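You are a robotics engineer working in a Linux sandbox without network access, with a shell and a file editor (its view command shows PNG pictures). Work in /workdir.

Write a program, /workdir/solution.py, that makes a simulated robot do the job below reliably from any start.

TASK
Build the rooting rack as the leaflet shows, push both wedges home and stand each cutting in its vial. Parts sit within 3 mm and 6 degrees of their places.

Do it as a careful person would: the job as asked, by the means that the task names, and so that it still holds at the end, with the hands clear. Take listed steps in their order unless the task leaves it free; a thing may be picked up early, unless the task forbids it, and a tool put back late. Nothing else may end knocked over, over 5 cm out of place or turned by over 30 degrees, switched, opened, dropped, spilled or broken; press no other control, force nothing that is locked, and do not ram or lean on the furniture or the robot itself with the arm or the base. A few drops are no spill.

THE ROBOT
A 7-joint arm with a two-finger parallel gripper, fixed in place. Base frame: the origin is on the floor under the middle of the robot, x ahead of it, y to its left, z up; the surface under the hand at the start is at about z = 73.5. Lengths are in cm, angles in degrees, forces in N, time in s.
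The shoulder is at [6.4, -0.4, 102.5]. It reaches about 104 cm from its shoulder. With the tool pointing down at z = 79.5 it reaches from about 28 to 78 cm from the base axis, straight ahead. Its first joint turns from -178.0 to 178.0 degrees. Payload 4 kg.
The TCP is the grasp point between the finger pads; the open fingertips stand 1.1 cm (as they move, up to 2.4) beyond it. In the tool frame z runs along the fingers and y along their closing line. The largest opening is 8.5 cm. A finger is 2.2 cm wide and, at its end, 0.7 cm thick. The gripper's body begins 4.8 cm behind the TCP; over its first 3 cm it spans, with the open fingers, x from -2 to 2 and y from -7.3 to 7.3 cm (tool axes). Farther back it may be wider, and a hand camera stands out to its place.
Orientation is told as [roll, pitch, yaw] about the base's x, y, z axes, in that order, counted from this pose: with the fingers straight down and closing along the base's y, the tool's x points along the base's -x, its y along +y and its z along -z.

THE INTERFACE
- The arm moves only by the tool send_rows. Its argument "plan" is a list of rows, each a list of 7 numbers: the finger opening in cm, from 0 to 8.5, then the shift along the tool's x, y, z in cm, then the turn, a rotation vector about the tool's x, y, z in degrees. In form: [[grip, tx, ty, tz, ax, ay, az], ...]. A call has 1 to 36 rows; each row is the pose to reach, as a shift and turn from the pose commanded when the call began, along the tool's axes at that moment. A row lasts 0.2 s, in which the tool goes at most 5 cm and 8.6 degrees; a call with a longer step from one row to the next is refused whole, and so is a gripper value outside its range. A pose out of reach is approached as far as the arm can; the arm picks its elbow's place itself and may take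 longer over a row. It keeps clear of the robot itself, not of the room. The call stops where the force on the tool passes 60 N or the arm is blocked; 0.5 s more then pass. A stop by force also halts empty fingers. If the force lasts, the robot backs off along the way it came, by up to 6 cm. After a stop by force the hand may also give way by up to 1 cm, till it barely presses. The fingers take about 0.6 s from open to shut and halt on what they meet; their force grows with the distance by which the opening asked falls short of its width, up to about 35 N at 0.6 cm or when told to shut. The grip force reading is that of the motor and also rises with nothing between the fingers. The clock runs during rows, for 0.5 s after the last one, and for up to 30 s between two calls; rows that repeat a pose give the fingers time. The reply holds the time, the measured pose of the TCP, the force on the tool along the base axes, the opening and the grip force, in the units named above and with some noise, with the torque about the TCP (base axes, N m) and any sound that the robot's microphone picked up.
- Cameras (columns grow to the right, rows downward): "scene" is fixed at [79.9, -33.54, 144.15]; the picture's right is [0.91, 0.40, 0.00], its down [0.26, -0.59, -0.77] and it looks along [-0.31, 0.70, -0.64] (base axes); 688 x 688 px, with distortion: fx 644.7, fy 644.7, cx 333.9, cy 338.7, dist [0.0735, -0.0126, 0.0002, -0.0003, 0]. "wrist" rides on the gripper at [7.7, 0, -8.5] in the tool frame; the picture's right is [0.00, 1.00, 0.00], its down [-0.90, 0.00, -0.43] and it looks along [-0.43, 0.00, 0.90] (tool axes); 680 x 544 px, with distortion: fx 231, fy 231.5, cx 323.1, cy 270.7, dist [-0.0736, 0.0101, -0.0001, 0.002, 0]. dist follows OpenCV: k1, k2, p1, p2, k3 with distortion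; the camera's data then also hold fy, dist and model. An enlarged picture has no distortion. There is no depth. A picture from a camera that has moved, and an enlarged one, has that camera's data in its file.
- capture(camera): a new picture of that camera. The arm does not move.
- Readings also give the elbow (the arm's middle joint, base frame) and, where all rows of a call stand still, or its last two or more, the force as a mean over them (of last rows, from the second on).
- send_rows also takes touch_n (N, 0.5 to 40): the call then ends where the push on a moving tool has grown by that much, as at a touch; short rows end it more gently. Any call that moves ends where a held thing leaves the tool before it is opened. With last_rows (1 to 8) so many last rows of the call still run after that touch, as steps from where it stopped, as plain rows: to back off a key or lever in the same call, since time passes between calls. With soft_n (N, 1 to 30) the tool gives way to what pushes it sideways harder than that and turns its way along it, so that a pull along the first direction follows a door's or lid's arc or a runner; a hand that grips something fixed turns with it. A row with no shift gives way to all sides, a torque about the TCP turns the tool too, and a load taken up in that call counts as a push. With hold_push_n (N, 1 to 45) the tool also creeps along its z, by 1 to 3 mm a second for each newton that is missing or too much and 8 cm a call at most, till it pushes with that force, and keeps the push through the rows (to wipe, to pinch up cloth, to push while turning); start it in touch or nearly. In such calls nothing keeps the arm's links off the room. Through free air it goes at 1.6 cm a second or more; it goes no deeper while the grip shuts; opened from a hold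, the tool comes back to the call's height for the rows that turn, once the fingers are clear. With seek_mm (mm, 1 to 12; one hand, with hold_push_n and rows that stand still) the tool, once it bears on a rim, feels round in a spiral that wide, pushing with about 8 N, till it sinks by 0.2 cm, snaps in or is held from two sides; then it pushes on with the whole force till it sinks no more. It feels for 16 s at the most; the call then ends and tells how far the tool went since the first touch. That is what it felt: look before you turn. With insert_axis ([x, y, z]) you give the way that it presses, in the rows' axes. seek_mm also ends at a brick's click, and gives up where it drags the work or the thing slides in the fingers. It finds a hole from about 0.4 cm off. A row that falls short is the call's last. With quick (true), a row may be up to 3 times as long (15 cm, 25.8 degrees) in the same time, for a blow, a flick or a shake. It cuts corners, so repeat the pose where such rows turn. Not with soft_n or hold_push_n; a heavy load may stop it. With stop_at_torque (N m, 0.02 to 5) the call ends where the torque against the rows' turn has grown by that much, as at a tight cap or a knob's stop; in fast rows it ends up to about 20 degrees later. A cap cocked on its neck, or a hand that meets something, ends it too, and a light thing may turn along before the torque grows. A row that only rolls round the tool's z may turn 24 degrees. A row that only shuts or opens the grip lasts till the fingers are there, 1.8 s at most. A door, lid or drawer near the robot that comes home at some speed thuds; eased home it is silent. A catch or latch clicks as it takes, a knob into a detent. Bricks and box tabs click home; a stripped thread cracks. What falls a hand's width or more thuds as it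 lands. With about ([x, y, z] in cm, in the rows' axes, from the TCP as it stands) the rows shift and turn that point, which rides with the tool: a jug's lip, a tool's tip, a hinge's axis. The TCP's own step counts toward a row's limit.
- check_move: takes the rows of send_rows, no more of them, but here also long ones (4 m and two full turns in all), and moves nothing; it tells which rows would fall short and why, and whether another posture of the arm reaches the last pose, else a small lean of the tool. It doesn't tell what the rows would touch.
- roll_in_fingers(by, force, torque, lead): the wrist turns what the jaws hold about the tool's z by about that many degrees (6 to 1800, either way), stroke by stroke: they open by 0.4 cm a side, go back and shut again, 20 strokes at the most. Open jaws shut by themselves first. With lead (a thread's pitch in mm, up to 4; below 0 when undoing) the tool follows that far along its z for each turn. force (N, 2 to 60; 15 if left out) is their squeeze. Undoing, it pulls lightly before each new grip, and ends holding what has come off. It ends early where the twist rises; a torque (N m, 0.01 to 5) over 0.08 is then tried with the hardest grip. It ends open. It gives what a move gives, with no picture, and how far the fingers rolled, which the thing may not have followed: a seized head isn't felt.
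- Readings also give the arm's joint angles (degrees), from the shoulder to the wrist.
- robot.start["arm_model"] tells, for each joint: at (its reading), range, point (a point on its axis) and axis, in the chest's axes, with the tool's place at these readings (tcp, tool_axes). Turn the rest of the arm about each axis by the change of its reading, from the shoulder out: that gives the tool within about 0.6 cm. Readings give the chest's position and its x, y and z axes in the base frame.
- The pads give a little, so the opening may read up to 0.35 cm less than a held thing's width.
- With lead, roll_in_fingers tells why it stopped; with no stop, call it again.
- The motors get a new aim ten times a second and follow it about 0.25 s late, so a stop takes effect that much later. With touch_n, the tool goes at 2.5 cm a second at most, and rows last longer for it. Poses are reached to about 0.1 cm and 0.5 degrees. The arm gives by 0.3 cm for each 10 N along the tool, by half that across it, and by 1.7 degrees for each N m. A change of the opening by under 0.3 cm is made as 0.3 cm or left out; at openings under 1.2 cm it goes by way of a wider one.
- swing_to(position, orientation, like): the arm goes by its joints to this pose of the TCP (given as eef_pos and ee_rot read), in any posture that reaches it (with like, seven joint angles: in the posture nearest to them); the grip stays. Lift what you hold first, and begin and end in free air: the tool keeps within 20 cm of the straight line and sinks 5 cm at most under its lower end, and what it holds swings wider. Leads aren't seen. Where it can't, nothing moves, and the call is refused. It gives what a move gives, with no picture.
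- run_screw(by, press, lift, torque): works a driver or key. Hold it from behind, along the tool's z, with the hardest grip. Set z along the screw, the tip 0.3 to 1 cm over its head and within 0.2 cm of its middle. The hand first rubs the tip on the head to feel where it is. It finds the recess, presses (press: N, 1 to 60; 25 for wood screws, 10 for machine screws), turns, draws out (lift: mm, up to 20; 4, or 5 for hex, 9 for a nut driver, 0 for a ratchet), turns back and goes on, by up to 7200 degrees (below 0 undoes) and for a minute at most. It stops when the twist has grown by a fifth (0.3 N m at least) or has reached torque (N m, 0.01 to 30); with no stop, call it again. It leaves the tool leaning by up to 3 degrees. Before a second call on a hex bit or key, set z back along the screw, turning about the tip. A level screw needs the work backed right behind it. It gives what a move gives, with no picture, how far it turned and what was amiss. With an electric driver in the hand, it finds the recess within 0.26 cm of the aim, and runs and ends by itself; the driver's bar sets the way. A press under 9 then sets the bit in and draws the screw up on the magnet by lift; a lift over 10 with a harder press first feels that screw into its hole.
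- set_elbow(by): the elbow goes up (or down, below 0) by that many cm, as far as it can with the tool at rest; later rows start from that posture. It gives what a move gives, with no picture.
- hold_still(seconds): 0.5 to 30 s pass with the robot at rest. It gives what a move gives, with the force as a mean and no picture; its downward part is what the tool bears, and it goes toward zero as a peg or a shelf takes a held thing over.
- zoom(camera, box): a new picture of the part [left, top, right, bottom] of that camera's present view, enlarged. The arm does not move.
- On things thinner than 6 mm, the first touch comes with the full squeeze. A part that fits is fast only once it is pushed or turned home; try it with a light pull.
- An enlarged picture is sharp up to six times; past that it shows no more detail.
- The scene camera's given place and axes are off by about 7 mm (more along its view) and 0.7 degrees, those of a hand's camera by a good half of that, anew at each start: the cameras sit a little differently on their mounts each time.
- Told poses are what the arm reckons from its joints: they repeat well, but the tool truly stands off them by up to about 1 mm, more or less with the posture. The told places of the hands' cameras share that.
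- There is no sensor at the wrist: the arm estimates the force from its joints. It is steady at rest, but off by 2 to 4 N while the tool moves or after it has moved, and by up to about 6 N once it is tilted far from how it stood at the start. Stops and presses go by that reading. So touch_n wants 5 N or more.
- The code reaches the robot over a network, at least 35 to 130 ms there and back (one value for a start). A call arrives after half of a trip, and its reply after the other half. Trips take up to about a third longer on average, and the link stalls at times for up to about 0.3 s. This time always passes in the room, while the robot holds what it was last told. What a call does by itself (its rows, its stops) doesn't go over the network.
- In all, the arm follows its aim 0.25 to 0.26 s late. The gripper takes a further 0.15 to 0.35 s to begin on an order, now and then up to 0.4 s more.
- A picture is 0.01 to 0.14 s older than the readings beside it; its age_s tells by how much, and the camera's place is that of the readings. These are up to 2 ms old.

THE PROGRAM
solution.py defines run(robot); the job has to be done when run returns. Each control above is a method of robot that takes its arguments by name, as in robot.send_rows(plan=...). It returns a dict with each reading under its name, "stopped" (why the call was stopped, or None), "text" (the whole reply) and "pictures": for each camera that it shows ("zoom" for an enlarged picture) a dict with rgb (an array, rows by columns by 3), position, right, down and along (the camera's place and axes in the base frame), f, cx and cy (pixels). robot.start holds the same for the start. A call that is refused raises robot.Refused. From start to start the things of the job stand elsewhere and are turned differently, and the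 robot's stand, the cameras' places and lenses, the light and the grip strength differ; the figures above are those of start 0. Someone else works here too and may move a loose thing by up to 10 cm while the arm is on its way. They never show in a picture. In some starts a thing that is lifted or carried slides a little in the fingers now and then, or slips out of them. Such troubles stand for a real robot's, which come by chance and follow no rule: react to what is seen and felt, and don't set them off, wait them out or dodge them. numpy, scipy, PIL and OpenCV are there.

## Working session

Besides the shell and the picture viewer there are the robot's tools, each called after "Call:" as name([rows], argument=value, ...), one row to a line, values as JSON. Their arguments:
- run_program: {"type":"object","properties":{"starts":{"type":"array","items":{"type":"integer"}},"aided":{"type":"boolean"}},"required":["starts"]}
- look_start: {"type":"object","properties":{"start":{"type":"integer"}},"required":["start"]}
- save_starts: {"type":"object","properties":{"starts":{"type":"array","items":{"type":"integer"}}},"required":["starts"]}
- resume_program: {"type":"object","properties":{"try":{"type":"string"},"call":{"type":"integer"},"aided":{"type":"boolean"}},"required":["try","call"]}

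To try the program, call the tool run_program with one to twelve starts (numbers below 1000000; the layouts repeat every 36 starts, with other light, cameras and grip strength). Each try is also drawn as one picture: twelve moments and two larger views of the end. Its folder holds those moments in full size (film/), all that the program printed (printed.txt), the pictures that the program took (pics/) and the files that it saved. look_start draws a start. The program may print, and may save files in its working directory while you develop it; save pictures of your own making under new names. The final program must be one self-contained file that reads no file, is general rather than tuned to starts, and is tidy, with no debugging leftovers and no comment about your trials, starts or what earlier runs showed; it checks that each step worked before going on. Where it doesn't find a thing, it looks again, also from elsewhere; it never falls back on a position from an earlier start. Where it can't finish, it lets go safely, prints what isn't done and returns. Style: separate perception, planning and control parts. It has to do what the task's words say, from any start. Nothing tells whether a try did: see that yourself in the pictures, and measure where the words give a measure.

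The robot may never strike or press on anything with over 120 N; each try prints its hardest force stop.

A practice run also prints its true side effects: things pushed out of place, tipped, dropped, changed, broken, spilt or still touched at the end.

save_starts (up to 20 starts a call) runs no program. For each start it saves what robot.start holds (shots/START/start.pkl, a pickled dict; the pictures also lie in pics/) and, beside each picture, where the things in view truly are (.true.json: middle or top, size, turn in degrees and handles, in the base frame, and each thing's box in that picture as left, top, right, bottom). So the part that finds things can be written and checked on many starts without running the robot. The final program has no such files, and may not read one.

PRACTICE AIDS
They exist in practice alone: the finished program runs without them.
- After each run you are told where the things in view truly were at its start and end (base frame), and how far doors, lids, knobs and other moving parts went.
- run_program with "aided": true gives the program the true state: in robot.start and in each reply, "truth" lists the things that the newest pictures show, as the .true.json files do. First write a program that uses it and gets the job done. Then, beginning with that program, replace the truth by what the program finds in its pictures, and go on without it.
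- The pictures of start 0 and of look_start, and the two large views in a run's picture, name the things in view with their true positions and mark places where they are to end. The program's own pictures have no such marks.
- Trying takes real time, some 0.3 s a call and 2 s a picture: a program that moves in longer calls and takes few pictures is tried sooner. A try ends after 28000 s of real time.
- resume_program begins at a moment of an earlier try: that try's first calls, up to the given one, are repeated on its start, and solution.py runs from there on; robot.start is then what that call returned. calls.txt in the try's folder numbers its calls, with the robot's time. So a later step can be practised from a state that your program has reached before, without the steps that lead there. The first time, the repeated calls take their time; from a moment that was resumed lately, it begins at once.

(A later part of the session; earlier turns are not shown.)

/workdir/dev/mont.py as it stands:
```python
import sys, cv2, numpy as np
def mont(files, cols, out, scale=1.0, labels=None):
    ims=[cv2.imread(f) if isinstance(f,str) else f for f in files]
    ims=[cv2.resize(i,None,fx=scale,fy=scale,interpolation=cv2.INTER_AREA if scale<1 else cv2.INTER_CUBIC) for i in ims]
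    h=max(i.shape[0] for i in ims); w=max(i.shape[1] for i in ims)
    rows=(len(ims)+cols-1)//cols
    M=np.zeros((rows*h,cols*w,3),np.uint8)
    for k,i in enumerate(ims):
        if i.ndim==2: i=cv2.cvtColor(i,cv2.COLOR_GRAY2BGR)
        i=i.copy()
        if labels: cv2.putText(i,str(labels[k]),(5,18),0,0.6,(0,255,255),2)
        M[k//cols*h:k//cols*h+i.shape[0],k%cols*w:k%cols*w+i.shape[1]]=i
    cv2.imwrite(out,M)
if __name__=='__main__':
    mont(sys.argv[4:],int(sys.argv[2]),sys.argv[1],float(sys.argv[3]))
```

```bash
cd /workdir; grep -nE 'STEP|PRINT|PLAN|SEATED|heard|REFUSED' runs/023_start19/log.txt | cut -c1-190 | head -70
```

```text
26:#26 STEP left cheek real 71
27:#26 PLAN left cheek ('cheek', array([-22.5 ,   1.5 ,   1.36]), '>', array([-13.8,   0. ,   2. ]), True, np.float64(1.2), 0, 0, np.float64(0.0))
54:#42 PRINT left cheek: the cheek has slid in the fingers
56:#43 STEP left cheek real 98
86:#65 SEATED left cheek True [0.1  0.63]
88:#66 STEP right cheek real 123
89:#66 PLAN right cheek ('cheek', array([22.5 ,  1.5 ,  1.36]), '>', array([13.8,  0. ,  2. ]), True, np.float64(1.2), 10, 10, np.float64(0.3))
137:#100 SEATED right cheek True [0.02 0.11]
139:#101 STEP slate real 162
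140:#101 PLAN slate ('slate', array([-33.5,   2.5,   0.4]), '>', array([ 0. , -3.5,  0.8]), True, np.float64(0.5), 10, 10, np.float64(0.3))
191:#136 SEATED slate True [0.01 0.07]
193:#137 STEP top rail real 198
194:#137 PLAN top rail ('top rail', array([  0. , -17.5,   1.2]), '>', array([0., 0., 8.]), True, np.float64(5.0), 0, 0, np.float64(0.2))
269:#192 SEATED top rail True [0.08 0.52]
271:#193 STEP left wedge real 256
272:#193 PLAN left wedge ('wedge', array([-25.91,  -1.07,   0.  ]), '>', array([-13.93,   0.04,   9.  ]), True, np.float64(1.2), 0, 0, np.float64(0.9))
399:#278 PRINT left wedge: the wedge would not go in
401:#279 STEP left wedge real 377
411:#290 STEP left wedge real 390
412:#290 PLAN left wedge ('wedge', array([  4.25, -10.88,   0.  ]), '>', array([-9.59,  0.08,  9.  ]), True, np.float64(1.2), 0, 0, np.float64(2.6))
536:#376 PRINT left wedge: the wedge would not go in
538:#377 STEP left wedge real 518
547:#387 STEP left wedge real 529
548:#387 PLAN left wedge ('wedge', array([ 16.26, -18.45,   0.  ]), '>', array([-8.63, -1.05,  9.  ]), True, np.float64(1.2), 0, 0, np.float64(0.7))
670:#473 PRINT left wedge: the wedge would not go in
672:#474 STEP left wedge real 648
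682:#485 STEP left wedge real 661
683:#485 PLAN left wedge ('wedge', array([ 14.26, -18.45,   0.  ]), '>', array([-4.15,  0.68,  9.  ]), True, np.float64(1.2), 0, 0, np.float64(0.7))
693:#492 PRINT left wedge: the wedge is not where it was
695:#493 STEP left wedge real 667
726:#512 PLAN left wedge ('wedge', array([ 15.19, -19.96,  -0.  ]), '>', array([-4.15,  0.68,  9.  ]), True, np.float64(1.2), 0, 0, np.float64(0.8))
747:#530 PRINT left wedge: the hand met something
749:#531 STEP left wedge real 724
754:#537 PRINT left wedge: the hand met something
756:#538 STEP left wedge real 730
760:#543 PRINT left wedge: the hand met something
762:#544 STEP left wedge real 736
767:#550 PRINT left wedge: the hand met something
769:#551 STEP left wedge real 742
774:#557 PRINT left wedge: the hand met something
776:#558 STEP left wedge real 749
781:#564 PRINT left wedge: the hand met something
783:#565 STEP left wedge real 755
788:#571 PRINT left wedge: the hand met something
790:#572 STEP left wedge real 761
795:#578 PRINT left wedge: the hand met something
797:#579 STEP left wedge real 768
802:#585 PRINT left wedge: the hand met something
804:#586 PRINT Giving up: the left wedge could not be fitted.
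816:#599 PRINT Not done: left wedge, right wedge, vial 1, vial 2, vial 3, vial 4, purple cutting, green cutting, red cutting, yellow cutting
817:#599 PRINT calls 599 real 790 t 553.0
```

View /workdir/runs/023_start19/film.png

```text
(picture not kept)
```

```bash
cd /workdir; sed -n 26,86p runs/023_start19/log.txt | cut -c1-200
```

```text
#26 STEP left cheek real 71
#26 PLAN left cheek ('cheek', array([-22.5 ,   1.5 ,   1.36]), '>', array([-13.8,   0. ,   2. ]), True, np.float64(1.2), 0, 0, np.float64(0.0))
#27   send_ n1  t69 [ 20.17 -10.59  22.04] F [ 0.7  0.7 -0.4] g 2.44 0.0 
#28   swing n0  t76 [-22.52   1.52  14.94] F [0.4 0.8 0.8] g 2.44 0.1 
#30  fit confirm CHEEK [29, 30] [ 0.04 -0.11  0.    0.    0.    0.23] s0.57 at [-22.46   1.39   1.36]
#30  fit confirm CHEEK [29, 30] [ 0.04 -0.11  0.    0.    0.    0.28] s0.57 at [-22.46   1.39   1.36]
#30  share confirm cheek 0.96
#30  fit review SLATE [29] [ 0.01 -0.07 -0.    0.    0.   -0.06] s0.87 at [-33.49   2.43   0.4 ]
#30  share review slate 0.3
#30  fit review WEDGE [29] [ 0.03 -0.05  0.    0.    0.   -1.01] s0.87 at [-25.84  -1.07   0.  ]
#30  share review wedge 0.92
#30  fit review VIAL [29] [0.01 0.11 0.   0.   0.   0.  ] s0.56 at [-21.03 -13.11   0.  ]
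#30  share review vial 0.82
#30  fit review VIAL [29] [0.33 0.03 0.   0.   0.   0.  ] s0.49 at [-9.02  8.16  0.  ]
#30  share review vial 0.39
#30  fit review CUTTING [29] [ 0.01 -0.01  0.01  0.    0.47  0.36] s0.78 at [-6.21 -8.16  1.62]
#30  share review green cutting 0.79
#31   send_ n2 {'touch_n': 8.0} t78 [-22.43   1.39  11.38] F [-1.2  0.4  1.9] g 2.44 0.0 
#33  fit confirm CHEEK [32, 33] [-0.02 -0.02  0.    0.    0.   -0.  ] s0.63 at [-22.48   1.38   1.36]
#33  fit confirm CHEEK [32, 33] [-0.02 -0.02  0.    0.    0.   -0.  ] s0.63 at [-22.48   1.37   1.36]
#33  share confirm cheek 0.87
#34   send_ n2 {'touch_n': 8.0} t80 [-22.46   1.3    9.01] F [0.8 1.3 0.4] g 2.44 0.1 
#35   send_ n1  t82 [-22.48   1.31   9.02] F [0.5 1.1 0.5] g 1.2 19.0 
#36   send_ n3  t83 [-22.45   1.31  10.57] F [-0.5  1.3 -2. ] g 1.2 19.1 
#37   send_ n4  t84 [-22.43   1.3   21.18] F [-0.6  1.3 -1.3] g 1.2 19.5 
#38   send_ n4  t86 [-13.92  -0.02  21.26] F [-0.8  1.3  0.3] g 1.2 19.2 
#42  fit in_hand CHEEK [39, 40, 42] [ 0.05  0.16 -0.02  0.02  0.13  0.01] s0.37 at [-13.79   0.04  13.64]
#42  fit in_hand CHEEK [39, 40, 42] [ 0.39  0.17 -0.54 -0.06 -0.02  0.14] s0.49 at [-13.76   0.36  14.17]
#42 PRINT left cheek: the cheek has slid in the fingers
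#43   send_ n1  t87 [-13.87  -0.    21.27] F [-0.1  1.4  0.7] g 1.2 19.1 
#43 STEP left cheek real 98
#44   send_ n1  t88 [-13.91  -0.41  20.73] F [-0.4  0.8  0.8] g 1.2 19.1 
#48  fit in_hand CHEEK [45, 46, 48] [ 0.01 -0.08  0.01  0.05 -0.11 -0.02] s0.50 at [-13.81  -0.03  13.63]
#48  fit in_hand CHEEK [45, 46, 48] [-0.1  -0.06  0.32  0.15  0.89 -0.1 ] s0.56 at [-13.81  -0.01  13.33]
#49   send_ n5 {'touch_n': 8.0} t92 [-13.9   -0.35  11.18] F [0.7 1.3 1.6] g 1.2 19.2 
#51  fit follow_rack rack [50, 51] [ 0.03 -0.05  0.    0.    0.    0.01] s0.80 at [ 0.03 -0.04  0.  ]
#51  fit follow_rack rack [50, 51] [ 0.03 -0.05  0.    0.    0.    0.01] s0.80 at [ 0.03 -0.04  0.  ]
#53  fit at_rack rack [50] [ 0.02  0.04  0.    0.   -0.   -0.  ] s0.90 at [ 0.02 -0.03  0.02]
#53  fit at_rack rack [51] [ 0.02  0.06  0.   -0.    0.    0.  ] s0.30 at [ 0.02 -0.05  0.02]
#53  fit at_rack rack [53] [ 0.17  0.36 -0.    0.    0.    0.  ] s0.80 at [ 0.29  0.03 -0.27]
#53  fit in_hand CHEEK [50, 51, 53] [ 0.02 -0.    0.02  0.02 -0.15 -0.  ] s0.36 at [-13.81   0.03   4.06]
#53  fit in_hand CHEEK [50, 51, 53] [-0.21  0.    0.41  0.05 -0.04 -0.01] s0.62 at [-13.81  -0.18   3.67]
#54   send_ n1  t93 [-13.93  -0.21  10.92] F [0.3 1.1 1.5] g 1.2 19.9 
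#55   send_ n13 {'touch_n': 6} t96 [-13.9   -0.14   9.64] F [0.4 1.  4.8] g 1.2 18.9 
#57  fit follow_rack rack [56, 57] [ 0.02 -0.05  0.    0.    0.    0.07] s0.81 at [ 0.02 -0.03  0.  ]
#57  fit follow_rack rack [56, 57] [ 0.02 -0.05  0.    0.    0.    0.07] s0.81 at [ 0.02 -0.03  0.  ]
#59  fit at_rack rack [56] [ 0.02  0.02 -0.    0.    0.    0.  ] s0.89 at [ 0.02 -0.02  0.01]
#59  fit at_rack rack [57] [0.01 0.04 0.   0.   0.   0.  ] s0.33 at [ 0.01 -0.04  0.02]
#59  fit at_rack rack [59] [ 0.17  0.36 -0.    0.    0.    0.  ] s0.76 at [ 0.29  0.03 -0.27]
#59  fit in_hand CHEEK [56, 57, 59] [-0.01  0.01  0.02  0.03  0.06 -0.  ] s0.62 at [-13.79   0.02   2.12]
#59  fit in_hand CHEEK [56, 57, 59] [-0.02  0.01  0.05  0.11  0.53 -0.  ] s0.63 at [-13.81   0.07   2.08]
#60   send_ n1  t98 [-13.9   -0.14   9.64] F [0.4 2.  1.3] g 2.44 0.1 
#61   send_ n3  t100 [-13.89  -0.21  12.51] F [-0.   2.1 -0.3] g 2.44 0.1 
#63  fit follow_rack rack [62, 63] [ 0.03 -0.02  0.    0.    0.   -0.03] s0.80 at [ 0.03 -0.03  0.  ]
#63  fit follow_rack rack [62, 63] [ 0.03 -0.02  0.    0.    0.   -0.03] s0.80 at [ 0.03 -0.03  0.  ]
#65  fit at_rack rack [62] [ 0.01  0.02  0.    0.    0.   -0.  ] s0.89 at [ 0.01 -0.02  0.01]
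#65  fit at_rack rack [63] [ 0.04 -0.    0.   -0.    0.    0.  ] s0.34 at [ 0.04  0.   -0.  ]
#65  fit at_rack rack [65] [ 0.17  0.36 -0.    0.    0.    0.  ] s0.76 at [ 0.29  0.03 -0.27]
#65  fit seated CHEEK [62, 63, 65] [-0.03  0.02  0.03 -0.01 -0.    0.13] s0.54 at [-13.83   0.02   2.03]
#65  fit seated CHEEK [62, 63, 65] [-0.02  0.05  0.09  0.29  0.06  0.56] s0.63 at [-13.82   0.05   2.09]
#65 SEATED left cheek True [0.1  0.63]
```

```bash
cd /workdir; sed -n 193,345p runs/023_start19/log.txt | cut -c1-170
```

```text
#137 STEP top rail real 198
#137 PLAN top rail ('top rail', array([  0. , -17.5,   1.2]), '>', array([0., 0., 8.]), True, np.float64(5.0), 0, 0, np.float64(0.2))
#138   send_ n1  t164 [ 0.63 -3.63 15.06] F [0.3 3.  1.5] g 6.2 0.1 
#139   swing n0  t174 [  0.   -17.51  14.29] F [1.8 0.9 0.7] g 6.2 0.0 
#141  fit confirm RAIL [140, 141] [ 0.05 -0.11  0.    0.    0.    0.06] s0.95 at [  0.05 -17.61   1.2 ]
#141  fit confirm RAIL [140, 141] [ 0.05 -0.11  0.    0.    0.    0.06] s0.95 at [  0.05 -17.61   1.2 ]
#141  share confirm top rail 0.76
#141  fit review WEDGE [140] [-0.05  0.07  0.    0.    0.   -0.02] s0.89 at [  4.28 -10.96   0.  ]
#141  share review wedge 0.83
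#141  fit review CUTTING [140] [ 0.01  0.12 -0.04  0.   -0.28  0.44] s0.86 at [-6.2  -8.28  1.56]
#141  share review green cutting nan
#142   send_ n5 {'touch_n': 8.0} t178 [  0.06 -17.57   5.37] F [-0.1  3.2  1.9] g 6.2 0.0 
#144  fit confirm RAIL [143, 144] [-0.05 -0.03  0.    0.    0.    0.02] s0.92 at [ -0.01 -17.63   1.2 ]
#144  fit confirm RAIL [143, 144] [-0.05 -0.03  0.    0.    0.    0.02] s0.92 at [ -0.01 -17.63   1.2 ]
#144  share confirm top rail 0.75
#145   send_ n2 {'touch_n': 8.0} t180 [ -0.01 -17.68   2.85] F [1.3 3.7 0.3] g 6.2 0.0 
#146   send_ n1  t181 [ -0.01 -17.67   2.88] F [-0.4  4.2  0.2] g 5.0 19.5 
#147   send_ n3  t182 [  0.05 -17.66   4.36] F [-1.8  2.5 -1.4] g 5.0 20.2 
#148   send_ n4  t184 [ -0.08 -17.7   14.66] F [-0.8  1.5 -0.2] g 5.0 20.1 
#149   send_ n16  t188 [-0.12 -0.   14.6 ] F [-0.2  2.6  1.4] g 5.0 19.7 
#153  fit in_hand RAIL [150, 151, 153] [-0.    0.07 -0.01 -0.01  0.29 -0.  ] s0.52 at [-0.11 -0.06 12.93]
#153  fit in_hand RAIL [150, 151, 153] [-0.01  0.07 -0.01 -0.04  0.38  0.04] s0.53 at [-0.11 -0.06 12.93]
#154   send_ n1 {'touch_n': 8.0} t189 [-0.05  0.03 13.44] F [-0.1  1.2  0.2] g 5.0 19.8 
#157  fit follow_rack rack [155, 156, 157] [ 0.02 -0.33  0.    0.    0.    0.11] s0.16 at [ 0.02 -0.33  0.  ]
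#157  fit follow_rack rack [155, 156, 157] [0.08 1.21 0.   0.   0.   0.26] s0.17 at [0.08 1.21 0.  ]
#160  fit at_rack rack [155] [-0.03 -0.01  0.   -0.    0.    0.  ] s0.19 at [ 0.01  0.03 -0.01]
#160  fit at_rack rack [156] [ 0.  0.  0. -0. -0. -0.] snan at [0. 0. 0.]
#160  fit at_rack rack [157] [ 0.    0.07  0.    0.   -0.   -0.  ] s0.13 at [-0.06 -0.    0.04]
#160  fit at_rack rack [159] [-0.06  0.33  0.   -0.    0.   -0.  ] s0.22 at [ 0.16 -0.17 -0.25]
#160  fit at_rack rack [160] [ 0.42  0.27  0.   -0.    0.   -0.  ] s0.48 at [ 0.39  0.26 -0.18]
#160  fit in_hand RAIL [155, 156, 157, 159] [ 0.    0.02  0.03  0.01  0.08 -0.01] s0.53 at [-0.04 -0.05 11.74]
#160  fit in_hand RAIL [155, 156, 157, 159] [-0.01  0.02  0.04  0.02  0.09 -0.05] s0.54 at [-0.06 -0.05 11.72]
#161   send_ n2  t191 [ 0.07 -0.26 12.76] F [-0.9  1.8 -0.4] g 5.0 19.7 
#162   send_ n22 {'touch_n': 6} t193 [ 0.06 -0.18 11.47] F [-0.5  1.2  0.5] g 5.0 20.0 stopped in row 10: the force on the tool changed by as much as was ask
#165  fit follow_rack rack [163, 164, 165] [0.   0.15 0.   0.   0.   0.12] s0.27 at [-0.    0.15  0.  ]
#165  fit follow_rack rack [163, 164, 165] [0.   0.15 0.   0.   0.   0.12] s0.27 at [-0.    0.15  0.  ]
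#168  fit at_rack rack [163] [-0.17 -0.01 -0.   -0.    0.    0.  ] s0.31 at [ 0.01  0.17 -0.  ]
#168  fit at_rack rack [164] [ 0.  0. -0. -0.  0.  0.] snan at [0. 0. 0.]
#168  fit at_rack rack [165] [-0.16  0.01  0.    0.   -0.   -0.  ] s0.22 at [-0.01  0.16  0.01]
#168  fit at_rack rack [167] [-0.04  0.32  0.   -0.   -0.    0.  ] s0.27 at [ 0.16 -0.15 -0.24]
#168  fit at_rack rack [168] [ 0.42  0.24  0.   -0.   -0.    0.  ] s0.47 at [ 0.37  0.27 -0.16]
#168  fit in_hand RAIL [163, 164, 165, 167] [-0.02  0.11  0.04 -0.02 -0.22  0.08] s0.25 at [ 0.03 -0.38  9.74]
#168  fit in_hand RAIL [163, 164, 165, 167] [ 0.03  0.12 -0.02 -0.02 -3.53  0.2 ] s0.48 at [-0.01 -0.39  9.8 ]
#169   send_ n1  t195 [-0.09 -0.16 11.95] F [-0.   2.1  0.6] g 5.0 19.5 
#170   send_ n15 {'touch_n': 6} t196 [-0.04 -0.15 11.34] F [-0.6  1.3 -1.1] g 5.0 19.6 stopped in row 4: the force on the tool changed by as much as was aske
#173  fit follow_rack rack [171, 172, 173] [ 0.05  0.26  0.    0.    0.   -0.57] s0.30 at [0.05 0.26 0.  ]
#173  fit follow_rack rack [171, 172, 173] [ 0.05  0.38  0.    0.    0.   -1.16] s0.31 at [0.05 0.38 0.  ]
#176  fit at_rack rack [171] [ 0.  0.  0. -0. -0. -0.] s0.34 at [-0. -0.  0.]
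#176  fit at_rack rack [172] [ 0.  0.  0. -0.  0.  0.] snan at [0. 0. 0.]
#176  fit at_rack rack [173] [ 0.01  0.01 -0.    0.   -0.   -0.  ] s0.26 at [-0.01 -0.01  0.  ]
#176  fit at_rack rack [175] [ 0.09  0.23  0.   -0.   -0.    0.  ] s0.37 at [ 0.18  0.   -0.16]
#176  fit at_rack rack [176] [ 0.27  0.29  0.   -0.   -0.    0.  ] s0.45 at [ 0.31  0.12 -0.2 ]
#176  fit in_hand RAIL [171, 172, 173, 175] [ 0.01 -0.08  0.03  0.02 -0.33 -0.1 ] s0.26 at [ 0.   -0.28  9.64]
#176  fit in_hand RAIL [171, 172, 173, 175] [ 0.23 -0.11 -0.22  0.05 -5.34 -0.22] s0.48 at [ 0.06 -0.25  9.9 ]
#177   send_ n2  t198 [-0.24  0.07 11.77] F [ 0.4  1.8 -1.1] g 5.0 19.7 
#178   send_ n16 {'touch_n': 6} t201 [-0.26 -0.04  9.65] F [ 1.  -1.6  3.8] g 5.0 19.7 
#181  fit follow_rack rack [179, 180, 181] [-0.01 -0.08  0.    0.    0.    0.3 ] s0.35 at [-0.01 -0.08  0.  ]
#181  fit follow_rack rack [179, 180, 181] [-0.01 -0.08  0.    0.    0.    0.33] s0.35 at [-0.02 -0.09  0.  ]
#184  fit at_rack rack [179] [ 0.04  0.01 -0.   -0.    0.    0.  ] s0.34 at [-0.01 -0.04  0.  ]
#184  fit at_rack rack [180] [0. 0. 0. 0. 0. 0.] snan at [0. 0. 0.]
#184  fit at_rack rack [181] [0.03 0.02 0.   0.   0.   0.  ] s0.31 at [-0.02 -0.03  0.01]
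#184  fit at_rack rack [183] [ 0.2   0.18 -0.   -0.   -0.    0.  ] s0.53 at [ 0.21  0.1  -0.13]
#184  fit at_rack rack [184] [ 0.3   0.23 -0.   -0.   -0.    0.  ] s0.35 at [ 0.29  0.17 -0.15]
#184  fit in_hand RAIL [179, 180, 181, 183] [ 0.   -0.01  0.11  0.03 -0.85 -0.06] s0.57 at [-0.03 -0.14  8.11]
#184  fit in_hand RAIL [179, 180, 181, 183] [ 0.01 -0.02  0.15  0.06 -0.86 -0.08] s0.62 at [-0.01 -0.13  8.08]
#185   send_ n1  t203 [-0.26 -0.02  9.63] F [ 1.   1.1 -0.4] g 6.2 0.1 
#186   send_ n4  t205 [-0.75  0.13 12.42] F [-0.4  1.1  1.2] g 6.2 0.0 
#189  fit follow_rack rack [187, 188, 189] [-0.05 -0.06  0.    0.    0.    0.45] s0.39 at [-0.05 -0.06 -0.  ]
#189  fit follow_rack rack [187, 188, 189] [-0.05 -0.07  0.    0.    0.    0.47] s0.39 at [-0.05 -0.07  0.  ]
#192  fit at_rack rack [187] [-0.01  0.11  0.    0.   -0.    0.  ] s0.33 at [-0.1   0.01  0.04]
#192  fit at_rack rack [188] [-0. -0.  0. -0.  0.  0.] snan at [0. 0. 0.]
#192  fit at_rack rack [189] [-0.03  0.07 -0.    0.   -0.   -0.  ] s0.39 at [-0.07  0.03  0.03]
#192  fit at_rack rack [191] [ 0.15  0.32 -0.   -0.   -0.    0.  ] s0.50 at [ 0.27  0.01 -0.23]
#192  fit at_rack rack [192] [ 0.3   0.21 -0.   -0.   -0.    0.  ] s0.37 at [ 0.29  0.18 -0.14]
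#192  fit seated RAIL [187, 188, 189, 191] [-0.03 -0.02 -0.02  0.03  0.22  0.19] s0.56 at [ 0.04 -0.09  7.98]
#192  fit seated RAIL [187, 188, 189, 191] [-0.04 -0.06 -0.04  0.19  0.19  0.44] s0.65 at [ 0.03 -0.13  7.96]
#192 SEATED top rail True [0.08 0.52]
#193   send_ n1  t206 [-0.74  0.04 14.37] F [-0.7  1.7 -0.2] g 6.2 0.1 
#193 STEP left wedge real 256
#193 PLAN left wedge ('wedge', array([-25.91,  -1.07,   0.  ]), '>', array([-13.93,   0.04,   9.  ]), True, np.float64(1.2), 0, 0, np.float64(0.9))
#194   send_ n1  t208 [-0.73  0.07 14.41] F [-0.7  1.7  0.2] g 2.39 0.1 
#195   swing n0  t211 [-26.6   -2.68  18.91] F [-0.   1.4  1. ] g 2.39 0.0 
#196   send_ n2  t212 [-26.53  -2.67  14.87] F [0.2 1.9 1.1] g 2.39 0.1 
#198  fit confirm WEDGE [197, 198] [ 0.07 -0.07  0.    0.    0.   -0.88] s0.68 at [-25.8   -1.04   0.  ]
#198  fit confirm WEDGE [197, 198] [ 0.07 -0.07  0.    0.    0.   -0.88] s0.69 at [-25.81  -1.04   0.  ]
#198  share confirm wedge 0.99
#198  fit review VIAL [197] [0. 0. 0. 0. 0. 0.] snan at [-41.74  -9.99   0.  ]
#198  share review vial nan
#198  fit review VIAL [197] [0. 0. 0. 0. 0. 0.] snan at [-27.03 -21.68   0.  ]
#198  share review vial nan
#198  fit review VIAL [197] [0.02 0.29 0.   0.   0.   0.  ] s0.63 at [-21.02 -12.93   0.  ]
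#198  share review vial nan
#198  fit review CUTTING [197] [-0.02  0.05  0.    0.    0.09  0.51] s0.75 at [-6.17 -8.21  1.61]
#198  share review green cutting 0.82
#199   send_ n5 {'touch_n': 8.0} t217 [-26.5   -2.72   5.27] F [0.1 2.5 0.5] g 2.39 0.0 
#201  fit confirm WEDGE [200, 201] [-0.15 -0.02  0.    0.    0.    0.06] s0.64 at [-25.85  -1.18   0.  ]
#201  fit confirm WEDGE [200, 201] [-0.15 -0.02  0.    0.    0.    0.06] s0.63 at [-25.85  -1.18   0.  ]
#201  share confirm wedge 1.0
#202   send_ n2 {'touch_n': 8.0} t219 [-26.53  -2.81   2.84] F [ 1.6 -0.4  1.5] g 2.39 0.1 
#203   send_ n1  t220 [-26.54  -2.81   2.85] F [ 1.6 -0.1  2. ] g 1.2 18.9 
#204   send_ n3  t221 [-26.5   -2.78   4.32] F [-1.2  1.1  0.1] g 1.2 19.5 
#205   send_ n4  t222 [-26.51  -2.81  15.45] F [-0.4  2.3  0.1] g 1.2 19.6 
#206   swing n0  t226 [-18.16   0.04  15.29] F [-0.4  1.2  1.2] g 1.2 19.0 
#210  fit in_hand WEDGE [207, 208, 210] [ 0.02  0.08  0.01 -0.03  0.01  0.04] s0.36 at [-16.4   -0.06  12.45]
#210  fit in_hand WEDGE [207, 208, 210] [ 0.34  0.08 -0.2  -0.08 -0.61  0.11] s0.49 at [-16.11  -0.06  12.64]
#211   send_ n2 {'touch_n': 8.0} t228 [-19.31   0.15  11.82] F [0.8 0.  1.1] g 1.2 19.7 
#213  fit follow_rack rack [212, 213] [-0.16 -0.15  0.    0.    0.    0.44] s0.53 at [-0.16 -0.04  0.  ]
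#213  fit follow_rack rack [212, 213] [-0.16 -0.16  0.    0.    0.    0.58] s0.54 at [-0.16 -0.01  0.  ]
#215  fit at_rack rack [212] [-0. -0.  0.  0. -0.  0.] s0.58 at [ 0.  0. -0.]
#215  fit at_rack rack [213] [ 0.  0.  0. -0. -0.  0.] s0.49 at [-0. -0. -0.]
#215  fit at_rack rack [215] [ 0.35  0.28 -0.   -0.    0.    0.  ] s0.62 at [ 0.32  0.22 -0.22]
#215  fit in_hand WEDGE [212, 213, 215] [ 0.01  0.01  0.02 -0.01 -0.06  0.  ] s0.41 at [-17.22   0.03   9.17]
#215  fit in_hand WEDGE [212, 213, 215] [-0.28  0.01  0.12 -0.01 -0.29 -0.01] s0.62 at [-17.51   0.04   9.05]
#216   send_ n2  t230 [-18.71   0.02  11.82] F [-1.3  0.4  3.8] g 1.2 19.6 
#217   send_ n8 {'touch_n': 6} t232 [-17.8   -0.01  11.87] F [-1.6  1.4  2.9] g 1.2 18.9 
#219  fit follow_rack rack [218, 219] [ 0.68 -0.01  0.    0.    0.    0.06] s0.44 at [0.68 0.   0.  ]
#219  fit follow_rack rack [218, 219] [ 0.68 -0.01  0.    0.    0.    0.07] s0.44 at [0.68 0.01 0.  ]
#221  fit at_rack rack [218] [ 0.01  0.02  0.   -0.    0.    0.  ] s0.53 at [-0.02 -0.01  0.01]
#221  fit at_rack rack [219] [-0.   -0.01  0.    0.    0.   -0.  ] s0.30 at [ 0.  0. -0.]
#221  fit at_rack rack [221] [ 0.32  0.2  -0.    0.    0.   -0.  ] s0.54 at [ 0.26  0.21 -0.16]
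#221  fit in_hand WEDGE [218, 219, 221] [ 0.04  0.01  0.03 -0.01 -0.01  0.01] s0.48 at [-15.95  -0.12   9.08]
#221  fit in_hand WEDGE [218, 219, 221] [ 0.09  0.01  0.11 -0.01  1.21  0.01] s0.56 at [-15.84  -0.12   9.05]
#222   send_ n1  t233 [-18.1   -0.02  11.85] F [0.2 1.1 2.1] g 1.2 19.6 
#223   send_ n8 {'touch_n': 6} t236 [-17.23  -0.05  11.84] F [-1.1  0.1  1.2] g 1.2 19.8 
#225  fit follow_rack rack [224, 225] [-0.58 -0.    0.    0.    0.    0.08] s0.52 at [-0.58  0.01 -0.  ]
#225  fit follow_rack rack [224, 225] [-0.58 -0.    0.    0.    0.    0.1 ] s0.52 at [-0.58  0.02  0.  ]
#227  fit at_rack rack [224] [-0.   -0.02 -0.    0.   -0.   -0.  ] s0.56 at [ 0.02  0.   -0.01]
#227  fit at_rack rack [225] [ 0.  0. -0.  0. -0. -0.] s0.49 at [-0. -0.  0.]
#227  fit at_rack rack [227] [ 0.33  0.24  0.    0.   -0.    0.  ] s0.51 at [ 0.3   0.21 -0.19]
#227  fit in_hand WEDGE [224, 225, 227] [ 0.   -0.01 -0.   -0.    0.01 -0.  ] s0.53 at [-15.33  -0.13   8.98]
#227  fit in_hand WEDGE [224, 225, 227] [-0.02 -0.01 -0.02 -0.01  1.27 -0.01] s0.58 at [-15.29  -0.13   9.04]
#228   send_ n1  t237 [-17.67  -0.05  11.85] F [ 0.5 -0.2  2.3] g 1.2 19.4 
#229   send_ n13 {'touch_n': 6} t240 [-16.26  -0.02  11.92] F [-3.9  0.5  3.8] g 1.2 19.1 
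#231  fit follow_rack rack [230, 231] [-0.07  0.04  0.    0.    0.   -0.22] s0.26 at [-0.07 -0.02  0.  ]
#231  fit follow_rack rack [230, 231] [ 1.09  0.01  0.    0.    0.   -0.13] s0.45 at [ 1.09 -0.02  0.  ]
#233  fit at_rack rack [230] [ 0.01  0.02 -0.    0.   -0.    0.  ] s0.58 at [-0.01 -0.01  0.01]
#233  fit at_rack rack [231] [ 0.01  0.05  0.   -0.    0.    0.  ] s0.28 at [-0.04 -0.01  0.02]
#233  fit at_rack rack [233] [ 0.3   0.17 -0.    0.   -0.   -0.  ] s0.48 at [ 0.24  0.21 -0.13]
#233  fit in_hand WEDGE [230, 231, 233] [ 0.01 -0.01  0.02 -0.    0.01 -0.01] s0.52 at [-14.37  -0.1    9.03]
#233  fit in_hand WEDGE [230, 231, 233] [-0.08 -0.01  0.07 -0.    1.65 -0.01] s0.54 at [-14.38  -0.09   9.03]
#234   send_ n1  t241 [-16.34  -0.01  11.9 ] F [-1.7 -0.6  5.8] g 1.2 19.2 
#235   send_ n14 {'touch_n': 6} t244 [-15.7    0.03  11.82] F [-0.5  0.5 -1.2] g 1.2 19.0 stopped in row 12: the force on the tool changed by as much as was ask
#237  fit follow_rack rack [236, 237] [ 0.05  0.06  0.    0.    0.   -0.11] s0.56 at [0.05 0.04 0.  ]
#237  fit follow_rack rack [236, 237] [ 0.05  0.06  0.    0.    0.   -0.14] s0.56 at [0.05 0.03 0.  ]
#239  fit at_rack rack [236] [-0.05 -0.06 -0.   -0.   -0.   -0.  ] s0.60 at [ 0.05  0.05 -0.02]
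#239  fit at_rack rack [237] [-0.07 -0.04 -0.    0.    0.    0.  ] s0.49 at [ 0.04  0.07 -0.02]
#239  fit at_rack rack [239] [ 0.41  0.25  0.    0.   -0.   -0.  ] s0.50 at [ 0.34  0.27 -0.2 ]
#239  fit in_hand WEDGE [236, 237, 239] [-0.05  0.06 -0.03 -0.01 -0.03  0.01] s0.34 at [-13.86  -0.12   8.96]
#239  fit in_hand WEDGE [236, 237, 239] [-0.17  0.04 -0.01 -0.02  1.69  0.03] s0.44 at [-13.89  -0.1    9.  ]
#240   send_ n1  t245 [-16.03   0.07  11.9 ] F [2.8 1.3 1.4] g 1.2 19.3 
#241   send_ n13 {'touch_n': 6} t248 [-15.35   0.09  11.97] F [0.1 2.2 3.3] g 1.2 19.1 stopped in row 10: the force on the tool changed by as much as was ask
#243  fit follow_rack rack [242, 243] [-0.25  0.08  0.    0.    0.   -0.09] s0.29 at [-0.25  0.06  0.  ]
#243  fit follow_rack rack [242, 243] [ 0.64  0.05  0.    0.    0.   -0.05] s0.48 at [0.64 0.04 0.  ]
```

```bash
cd /workdir; sed -n 1,25p runs/023_start19/log.txt | cut -c1-170; grep -h scene_mount runs/023_start{1,6}/log.txt runs/017_start19/log.txt; cat dev/show.py; cat dev/common.py; cat dev/show2.py
```

```text
#5   send_ n1  t2 [-16.11 -25.05  32.5 ] F [-0.2 -0.1 -0.1] g 8.53 0.0 
#6   swing n0  t5 [-21.98  -8.97  21.96] F [-1.   1.1  2.9] g 8.53 0.1 
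#8   swing n0  t8 [  8.06 -11.02  23.  ] F [-1.1 -0.1  1.4] g 8.53 0.1 
#10   send_ n12  t11 [ 25.72 -20.99   2.82] F [-0.9  6.9 12. ] g 8.55 0.0 
#11   send_ n3  t12 [ 25.74 -19.76   1.59] F [-9.  17.7 34.2] g 8.32 0.0 
#13   swing n0  t18 [30.97 -8.   19.95] F [0.7 2.3 0.2] g 8.53 0.0 
#15   swing n0  t20 [-0.03 -7.97 22.  ] F [ 0.2  0.9 -0.8] g 8.53 0.0 
#17   swing n0  t26 [-0.03 -5.01 21.98] F [3.6 1.1 1. ] g 8.53 0.0 
#19   swing n0  t32 [-30.05  -8.    22.02] F [ 2.2  2.6 -1. ] g 8.53 0.1 
#21   swing n0  t37 [-39.02  -8.96  21.99] F [0.6 2.4 0.2] g 8.53 0.0 
#23   swing n0  t39 [ -7.95 -11.    23.03] F [-1.3  2.1 -2.3] g 8.53 0.0 
#25   swing n0  t42 [ 20.01 -11.    21.95] F [ 0.8  0.8 -0.6] g 8.53 0.1 
#26  fit get_bearings LANDMARKS [7, 9, 12, 14] [-0.1   0.26 -0.69  0.    0.   -1.2 ] s0.60 at [-0.1   0.26 -0.69]
#26  fit scene_mount LANDMARKS [1, 2, 3, 4] [-0.56  0.81 -1.35  0.21 -0.45  0.18] s0.94 at [-0.56  0.81 -1.35]
#26  fit find_leaflet LEAFLET [7, 9, 12, 14] [ 0.41 -0.18 -0.05  0.31  0.    0.58] s0.79 at [ 9.42 13.87 -0.35]
#26  found purple cutting (array([36.34,  2.97,  1.57]), array([-0.87, -0.48, -0.12])) 0.66
#26  found green cutting (array([-6.19, -8.17,  1.61]), array([-0.99, -0.08, -0.14])) 0.67
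#26  found red cutting (array([ 33.33, -12.26,   1.62]), array([ 0.99, -0.07, -0.12])) 0.64
#26  found yellow cutting (array([ 35.9 , -18.54,   1.65]), array([-0.9 , -0.4 , -0.16])) 0.54
#26  found wedge (array([  4.25, -10.88,   0.  ]), array([0., 0., 1.])) 0.73
#26  found wedge (array([-25.91,  -1.07,   0.  ]), array([0., 0., 1.])) 0.55
#26  found vial (array([-41.74,  -9.99,   0.  ]), array([0., 0., 1.])) 0.5
#26  found vial (array([-27.03, -21.68,   0.  ]), array([0., 0., 1.])) 0.47
#26  found vial (array([-21.04, -13.22,   0.  ]), array([0., 0., 1.])) 0.43
#26  found vial (array([-9.36,  8.14,  0.  ]), array([0., 0., 1.])) 0.37
#25  fit scene_mount LANDMARKS [1, 2, 3, 4] [-0.32 -0.21 -0.49  0.06  0.3  -0.18] s0.94 at [-0.32 -0.21 -0.49]
#25  fit scene_mount LANDMARKS [1, 2, 3, 4] [ 0.06 -0.57 -0.26  0.    0.08 -0.13] s0.93 at [ 0.06 -0.57 -0.26]
#26  fit scene_mount LANDMARKS [1, 2, 3, 4] [-0.05  0.72 -1.37  0.21 -0.45  0.03] s0.94 at [-0.05  0.72 -1.37]
from common import *
run=sys.argv[1]; F=load_fits(run); ims=[]; size=int(os.environ.get('SZ',700)); off=int(os.environ.get('OFF',0))
for a in sys.argv[2:]:
    c,_,who=a.partition(':'); c=int(c)
    fs=[f for f in F if c in f['calls'] and who in f['who']]
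    fs=fs[::-1] if who else fs; f=fs[0]; v=f['get'](off)[f['calls'].index(c)]
    o=overlay(v,f['shape'],f['out'],f['hiders'],size,pad=float(os.environ.get('PAD',1.15)),others=[(g['shape'],g['out']) for g in fs[1:]])
    cv2.putText(o,f"{c} {f['who']} {f['s']:.2f}",(4,14),0,0.5,(255,255,255)); ims.append(o)
n=int(os.environ.get('COLS',2))
while len(ims)%n: ims.append(0*ims[0])
cv2.imwrite('view/a.png',np.vstack([np.hstack(ims[i:i+n]) for i in range(0,len(ims),n)]))
import sys, pickle, time, glob, numpy as np, cv2
sys.path.insert(0,'/workdir'); sys.path.insert(0,'/workdir/dev')
from solution import *
from mont import mont
np.set_printoptions(suppress=True,linewidth=170,precision=2)
class R: pass
def load(path,cal=True):
    d=pickle.load(open(path,'rb')); r=R(); r.start=d['start']; arm=Arm(r); arm.set_board(d['board'])
    cam=lambda p: rigid(Rotation.from_matrix(np.c_[p['right'],p['down'],p['along']]).as_matrix(),p['position'])
    mount=inv(told_tool(r.start))@cam(r.start['pictures']['wrist'])
    views=[arm.view(p,'wrist') for p,_ in d['pics']]
    for v in views: v.told=(v.told[0],v.told[0]@inv(mount)); arm.locate(v)
    if cal:
        board,sup=fit_pose(views,LANDMARKS,np.eye(4),(1.2,1.2,0.4,0,0,1.2))
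        arm.set_board(arm.board@board); [arm.locate(v) for v in views]
        b,m,sup=calibrate(views)
        arm.set_board(arm.board@b); arm.mount_errors['wrist']=m; [arm.locate(v) for v in views]
        d['sup']=sup
    return d,arm,views
def bgr(v): return cv2.cvtColor(np.clip(v.rgb,0,255).astype(np.uint8),cv2.COLOR_RGB2BGR)
def truths(d,arm):
    out=[]; by=untwist(arm.board)[5]
    for t in d['truth']:
        p=apply(inv(arm.board),t['centre'])
        if not any(n==t['name'] and norm(p-q)<0.5 for n,q,_,_ in out): out.append((t['name'],p,(t['yaw']-by+180)%360-180,t['tilt']))
    return out
SURVEYS=['runs/008_start0/survey.pkl']+sorted(glob.glob('runs/009_*/survey.pkl'),key=lambda s:int(s.split('start')[1].split('/')[0]))
def overlay(v,shape,pose,hiders=(),size=400,green=False,pad=1.3,others=()):
    uv=v.project(apply(pose,shape.skin)); lo,hi=np.clip(uv.min(0),0,v.size),np.clip(uv.max(0),0,v.size); c=(lo+hi)/2; h=max((hi-lo).max()/2*pad,10); k=size/(2*h)
    M=np.array([[k,0,size/2-k*c[0]],[0,k,size/2-k*c[1]]])
    src=bgr(v) if not green else cv2.cvtColor(np.clip(128+greenness(v.rgb)*500,0,255).astype(np.uint8),cv2.COLOR_GRAY2BGR)
    im=cv2.warpAffine(src,M,(size,size),flags=cv2.INTER_CUBIC)
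    for sh,po,col in ((shape,pose,(0,0,255)),*[(a,b,(255,255,0)) for a,b in others]):
        for pc in visible_pieces(v,sh,po,hiders):
            for q in (v.project(apply(po,pc[::3]))@M[:,:2].T+M[:,2]):
                if 0<=q[0]<size-1 and 0<=q[1]<size-1: im[int(round(q[1])),int(round(q[0]))]=col; im[int(round(q[1]))+(q[1]<size-2),int(round(q[0]))]=col
    return im
import solution as SOL, os
def load_fits(run):
    F=pickle.load(open(f'runs/{run}/fits.pkl','rb')); cache={}
    files=sorted((f for f in os.listdir(f'runs/{run}/pics') if f.endswith('.png') and not f.startswith('000')),key=lambda f:int(f.split('_')[0]))
    names={c:[f] for c,f in zip(pickle.load(open(f'runs/{run}/piccalls.pkl','rb')),files)}; names[0]=['000_scene.png','000_wrist.png']
    def view(d,off=0):
        v=View.__new__(View); v.__dict__.update(d); c=d['call']-off
        fn=[n for n in names[c] if c or v.name in n][0]
        v.rgb=np.float32(cv2.imread(f'runs/{run}/pics/{fn}')[...,::-1])
        return v
    for f in F:
        f['get']=lambda off=0,f=f:[view(d,off) for d in f['views']]; f['calls']=[d['call'] for d in f['views']]
        f['name']=f['shape'] if isinstance(f['shape'],str) else 'rack'
        f['shape']=getattr(SOL,f['shape']) if isinstance(f['shape'],str) else Shape(f['shape'],BASE.solids)
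        f['hiders']=[Solid(*h) for h in f['hiders']]
    return F
from common import *
# show2 RUN call[:who]... : whole picture with fitted rack and (cyan) part
run=sys.argv[1]; F=load_fits(run); ims=[]; size=int(os.environ.get('SZ',760))
for a in sys.argv[2:]:
    c,_,who=a.partition(':'); c=int(c)
    fs=[f for f in F if c in f['calls'] and who in f['who']]; f=fs[0]; v=f['get']()[f['calls'].index(c)]
    k=size/v.size[0]; im=cv2.resize(bgr(v),None,fx=k,fy=k,interpolation=cv2.INTER_CUBIC)
    po=f['pose'] if os.environ.get('IN') else f['out']
    for pc in visible_pieces(v,f['shape'],po,f['hiders']):
        for q in (v.project(apply(po,pc[::2]))+0.5)*k-0.5: cv2.circle(im,(int(round(q[0])),int(round(q[1]))),1,(0,0,255),-1)
    cv2.putText(im,f"{c} {f['who']} {f['s']:.2f}",(4,14),0,0.5,(255,255,255)); ims.append(cv2.copyMakeBorder(im,0,size-len(im),0,0,0))
n=int(os.environ.get('COLS',2))
while len(ims)%n: ims.append(0*ims[0])
cv2.imwrite('view/a.png',np.vstack([np.hstack(ims[i:i+n]) for i in range(0,len(ims),n)]))
```

```bash
cd /workdir; sed -n 1,12p runs/023_start1/log.txt | cut -c1-120; grep -nE 'STEP|PRINT|PLAN|SEATED|heard|REFUSED' runs/023_start1/log.txt | cut -c1-170 | head -24;  echo; grep -nE 'STEP|PRINT|PLAN|SEATED|heard|REFUSED' runs/023_start6/log.txt | cut -c1-190 | head -70
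```

```text
#5   send_ n1  t2 [ 21.4  -26.61  33.12] F [-0.   0.1  0. ] g 8.53 0.0 
#6   swing n0  t6 [-22.    -8.97  22.02] F [ 1.1 -0.8 -0.4] g 8.53 0.0 
#8   swing n0  t9 [  8.01 -11.    22.99] F [ 0.  -1.2  0.2] g 8.53 0.0 
#10   send_ n21  t14 [37.94 -9.01 19.92] F [-0.5 -0.5 -0.9] g 8.53 0.0 
#12   swing n0  t19 [30.96 -8.03 20.  ] F [ 1.4 -2.  -0.4] g 8.53 0.1 
#14   swing n0  t22 [-0.07 -7.97 22.06] F [ 0.1 -1.5 -0.6] g 8.53 0.1 
#16   swing n0  t30 [ 4.23 -1.35 26.1 ] F [ 0.1 -1.7 -0.2] g 8.53 0.1 
#18   swing n0  t40 [-29.99  -8.02  22.  ] F [ 0.6 -1.9 -0.3] g 8.53 0.1 
#20   swing n0  t45 [-39.01  -8.99  22.  ] F [ 1.6 -1.  -0.7] g 8.53 0.1 
#22   swing n0  t47 [ -7.97 -11.01  22.96] F [-0.4 -1.6 -0.8] g 8.53 0.0 
#24   swing n0  t51 [ 20.   -11.03  21.97] F [ 0.4 -1.6 -0.8] g 8.53 0.1 
#25  fit get_bearings LANDMARKS [7, 9, 11, 13] [ 0.02  0.34 -0.14  0.    0.   -0.06] s0.74 at [ 0.02  0.34 -0.14]
25:#25 STEP left cheek real 68
26:#25 PLAN left cheek ('cheek', array([-22.5 ,   1.5 ,   1.36]), '>', array([-13.8,   0. ,   2. ]), True, np.float64(1.2), 0, 0, np.float64(0.1))
75:#58 SEATED left cheek True [0.03 0.16]
77:#59 STEP right cheek real 116
78:#59 PLAN right cheek ('cheek', array([22.5 ,  1.5 ,  1.36]), '>', array([13.8,  0. ,  2. ]), True, np.float64(1.2), 0, 0, np.float64(0.1))
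127:#92 SEATED right cheek True [0.03 0.13]
129:#93 STEP slate real 155
130:#93 PLAN slate ('slate', array([-33.5,   2.5,   0.4]), '>', array([ 0. , -3.5,  0.8]), True, np.float64(0.5), 30, 30, np.float64(1.8))
181:#128 SEATED slate True [0.03 0.1 ]
183:#129 STEP top rail real 194
184:#129 PLAN top rail ('top rail', array([  0. , -17.5,   1.2]), '>', array([0., 0., 8.]), True, np.float64(5.0), 20, 20, np.float64(2.9))
328:#237 PRINT top rail: the top rail would not go in
330:#238 STEP top rail real 328
457:#333 PRINT top rail: the top rail would not go in
459:#334 STEP top rail real 458
463:#339 PRINT top rail: the top rail has slid in the fingers
465:#340 STEP top rail real 468
592:#435 PRINT top rail: the top rail would not go in
594:#436 STEP top rail real 597
721:#531 PRINT top rail: the top rail would not go in
723:#532 STEP top rail real 715
727:#537 PRINT top rail: the top rail has slid in the fingers
729:#538 STEP top rail real 724
765:#566 SEATED top rail False [15.17  2.28]

25:#25 STEP left cheek real 69
26:#25 PLAN left cheek ('cheek', array([-22.5 ,   1.5 ,   1.36]), '>', array([-13.8,   0. ,   2. ]), True, np.float64(1.2), 0, 0, np.float64(0.0))
86:#64 SEATED left cheek True [0.05 0.25]
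88:#65 STEP right cheek real 121
89:#65 PLAN right cheek ('cheek', array([22.5 ,  1.5 ,  1.36]), '>', array([13.8,  0. ,  2. ]), True, np.float64(1.2), 0, 0, np.float64(0.1))
113:#82 PRINT right cheek: the cheek has slid in the fingers
115:#83 STEP right cheek real 139
145:#105 SEATED right cheek True [0.03 0.14]
147:#106 STEP slate real 165
148:#106 PLAN slate ('slate', array([-33.5,   2.5,   0.4]), '>', array([ 0. , -3.5,  0.8]), True, np.float64(0.5), 0, 0, np.float64(0.8))
165:#118 PRINT slate: it slipped out of the fingers
169:#121 STEP slate real 179
204:#140 PLAN slate ('slate', array([-33.44,   2.48,   0.42]), '>', array([ 0. , -3.5,  0.8]), True, np.float64(0.5), 1, 0, np.float64(0.8))
277:#192 SEATED slate True [0.01 0.08]
279:#193 STEP top rail real 262
280:#193 PLAN top rail ('top rail', array([  0. , -17.5,   1.2]), '>', array([0., 0., 8.]), True, np.float64(5.0), 10, 10, np.float64(1.1))
335:#234 SEATED top rail True [0.04 0.19]
337:#235 STEP left wedge real 304
338:#235 PLAN nudge wedge [-35.71   9.94  -0.3 ] [2.3  0.14 0.  ]
353:#247 STEP left wedge real 331
384:#266 PLAN nudge wedge [-33.53  10.22  -0.35] [2.28 0.29 0.  ]
398:#277 STEP left wedge real 395
429:#296 PLAN nudge wedge [-31.37  10.54  -0.31] [2.27 0.35 0.  ]
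443:#307 STEP left wedge real 457
474:#326 PLAN nudge wedge [-29.26  11.    -0.34] [2.23 0.54 0.  ]
488:#337 STEP left wedge real 519
519:#356 PLAN nudge wedge [-27.29  11.56  -0.36] [-5.14  1.28  0.  ]
535:#367 STEP left wedge real 583
566:#386 PLAN nudge wedge [-31.7   12.73  -0.36] [2.24 0.54 0.  ]
580:#397 STEP left wedge real 648
611:#416 PLAN nudge wedge [-29.56  13.29  -0.33] [ 0.57 -2.23  0.  ]
625:#427 STEP left wedge real 710
657:#447 PLAN nudge wedge [-29.03  11.47  -0.37] [-2.24  0.5   0.  ]
673:#458 STEP left wedge real 769
704:#477 PLAN nudge wedge [-30.54  12.09  -0.34] [1.46 1.78 0.  ]
718:#488 STEP left wedge real 831
749:#507 PLAN nudge wedge [-29.32  13.79  -0.38] [ 0.41 -2.26  0.  ]
763:#518 STEP left wedge real 892
795:#538 PLAN nudge wedge [-29.14  11.85  -0.35] [-2.19  0.7   0.  ]
811:#549 STEP left wedge real 957
842:#568 PLAN nudge wedge [-31.03  12.73  -0.39] [1.69 1.56 0.  ]
852:#575 PRINT left wedge: the wedge is not where it was
854:#576 STEP left wedge real 1020
885:#595 PLAN nudge wedge [-31.03  12.74  -0.41] [1.69 1.56 0.  ]
895:#602 PRINT left wedge: the wedge is not where it was
897:#603 STEP left wedge real 1085
928:#622 PLAN nudge wedge [-31.05  12.72  -0.38] [ 2.19 -0.69  0.  ]
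942:#633 STEP left wedge real 1149
973:#652 PLAN nudge wedge [-29.35  12.11  -0.43] [-1.97  1.19  0.  ]
989:#663 STEP left wedge real 1211
1020:#682 PLAN nudge wedge [-30.21  13.19  -0.35] [-0.16 -2.29  0.  ]
1034:#693 PRINT Giving up: the left wedge could not be fitted.
1037:#695 PRINT Not done: left wedge, right wedge, vial 1, vial 2, vial 3, vial 4, purple cutting, green cutting, red cutting, yellow cutting
1038:#695 PRINT calls 695 real 1271 t 1434.2
```

View /workdir/runs/023_start1/film.png

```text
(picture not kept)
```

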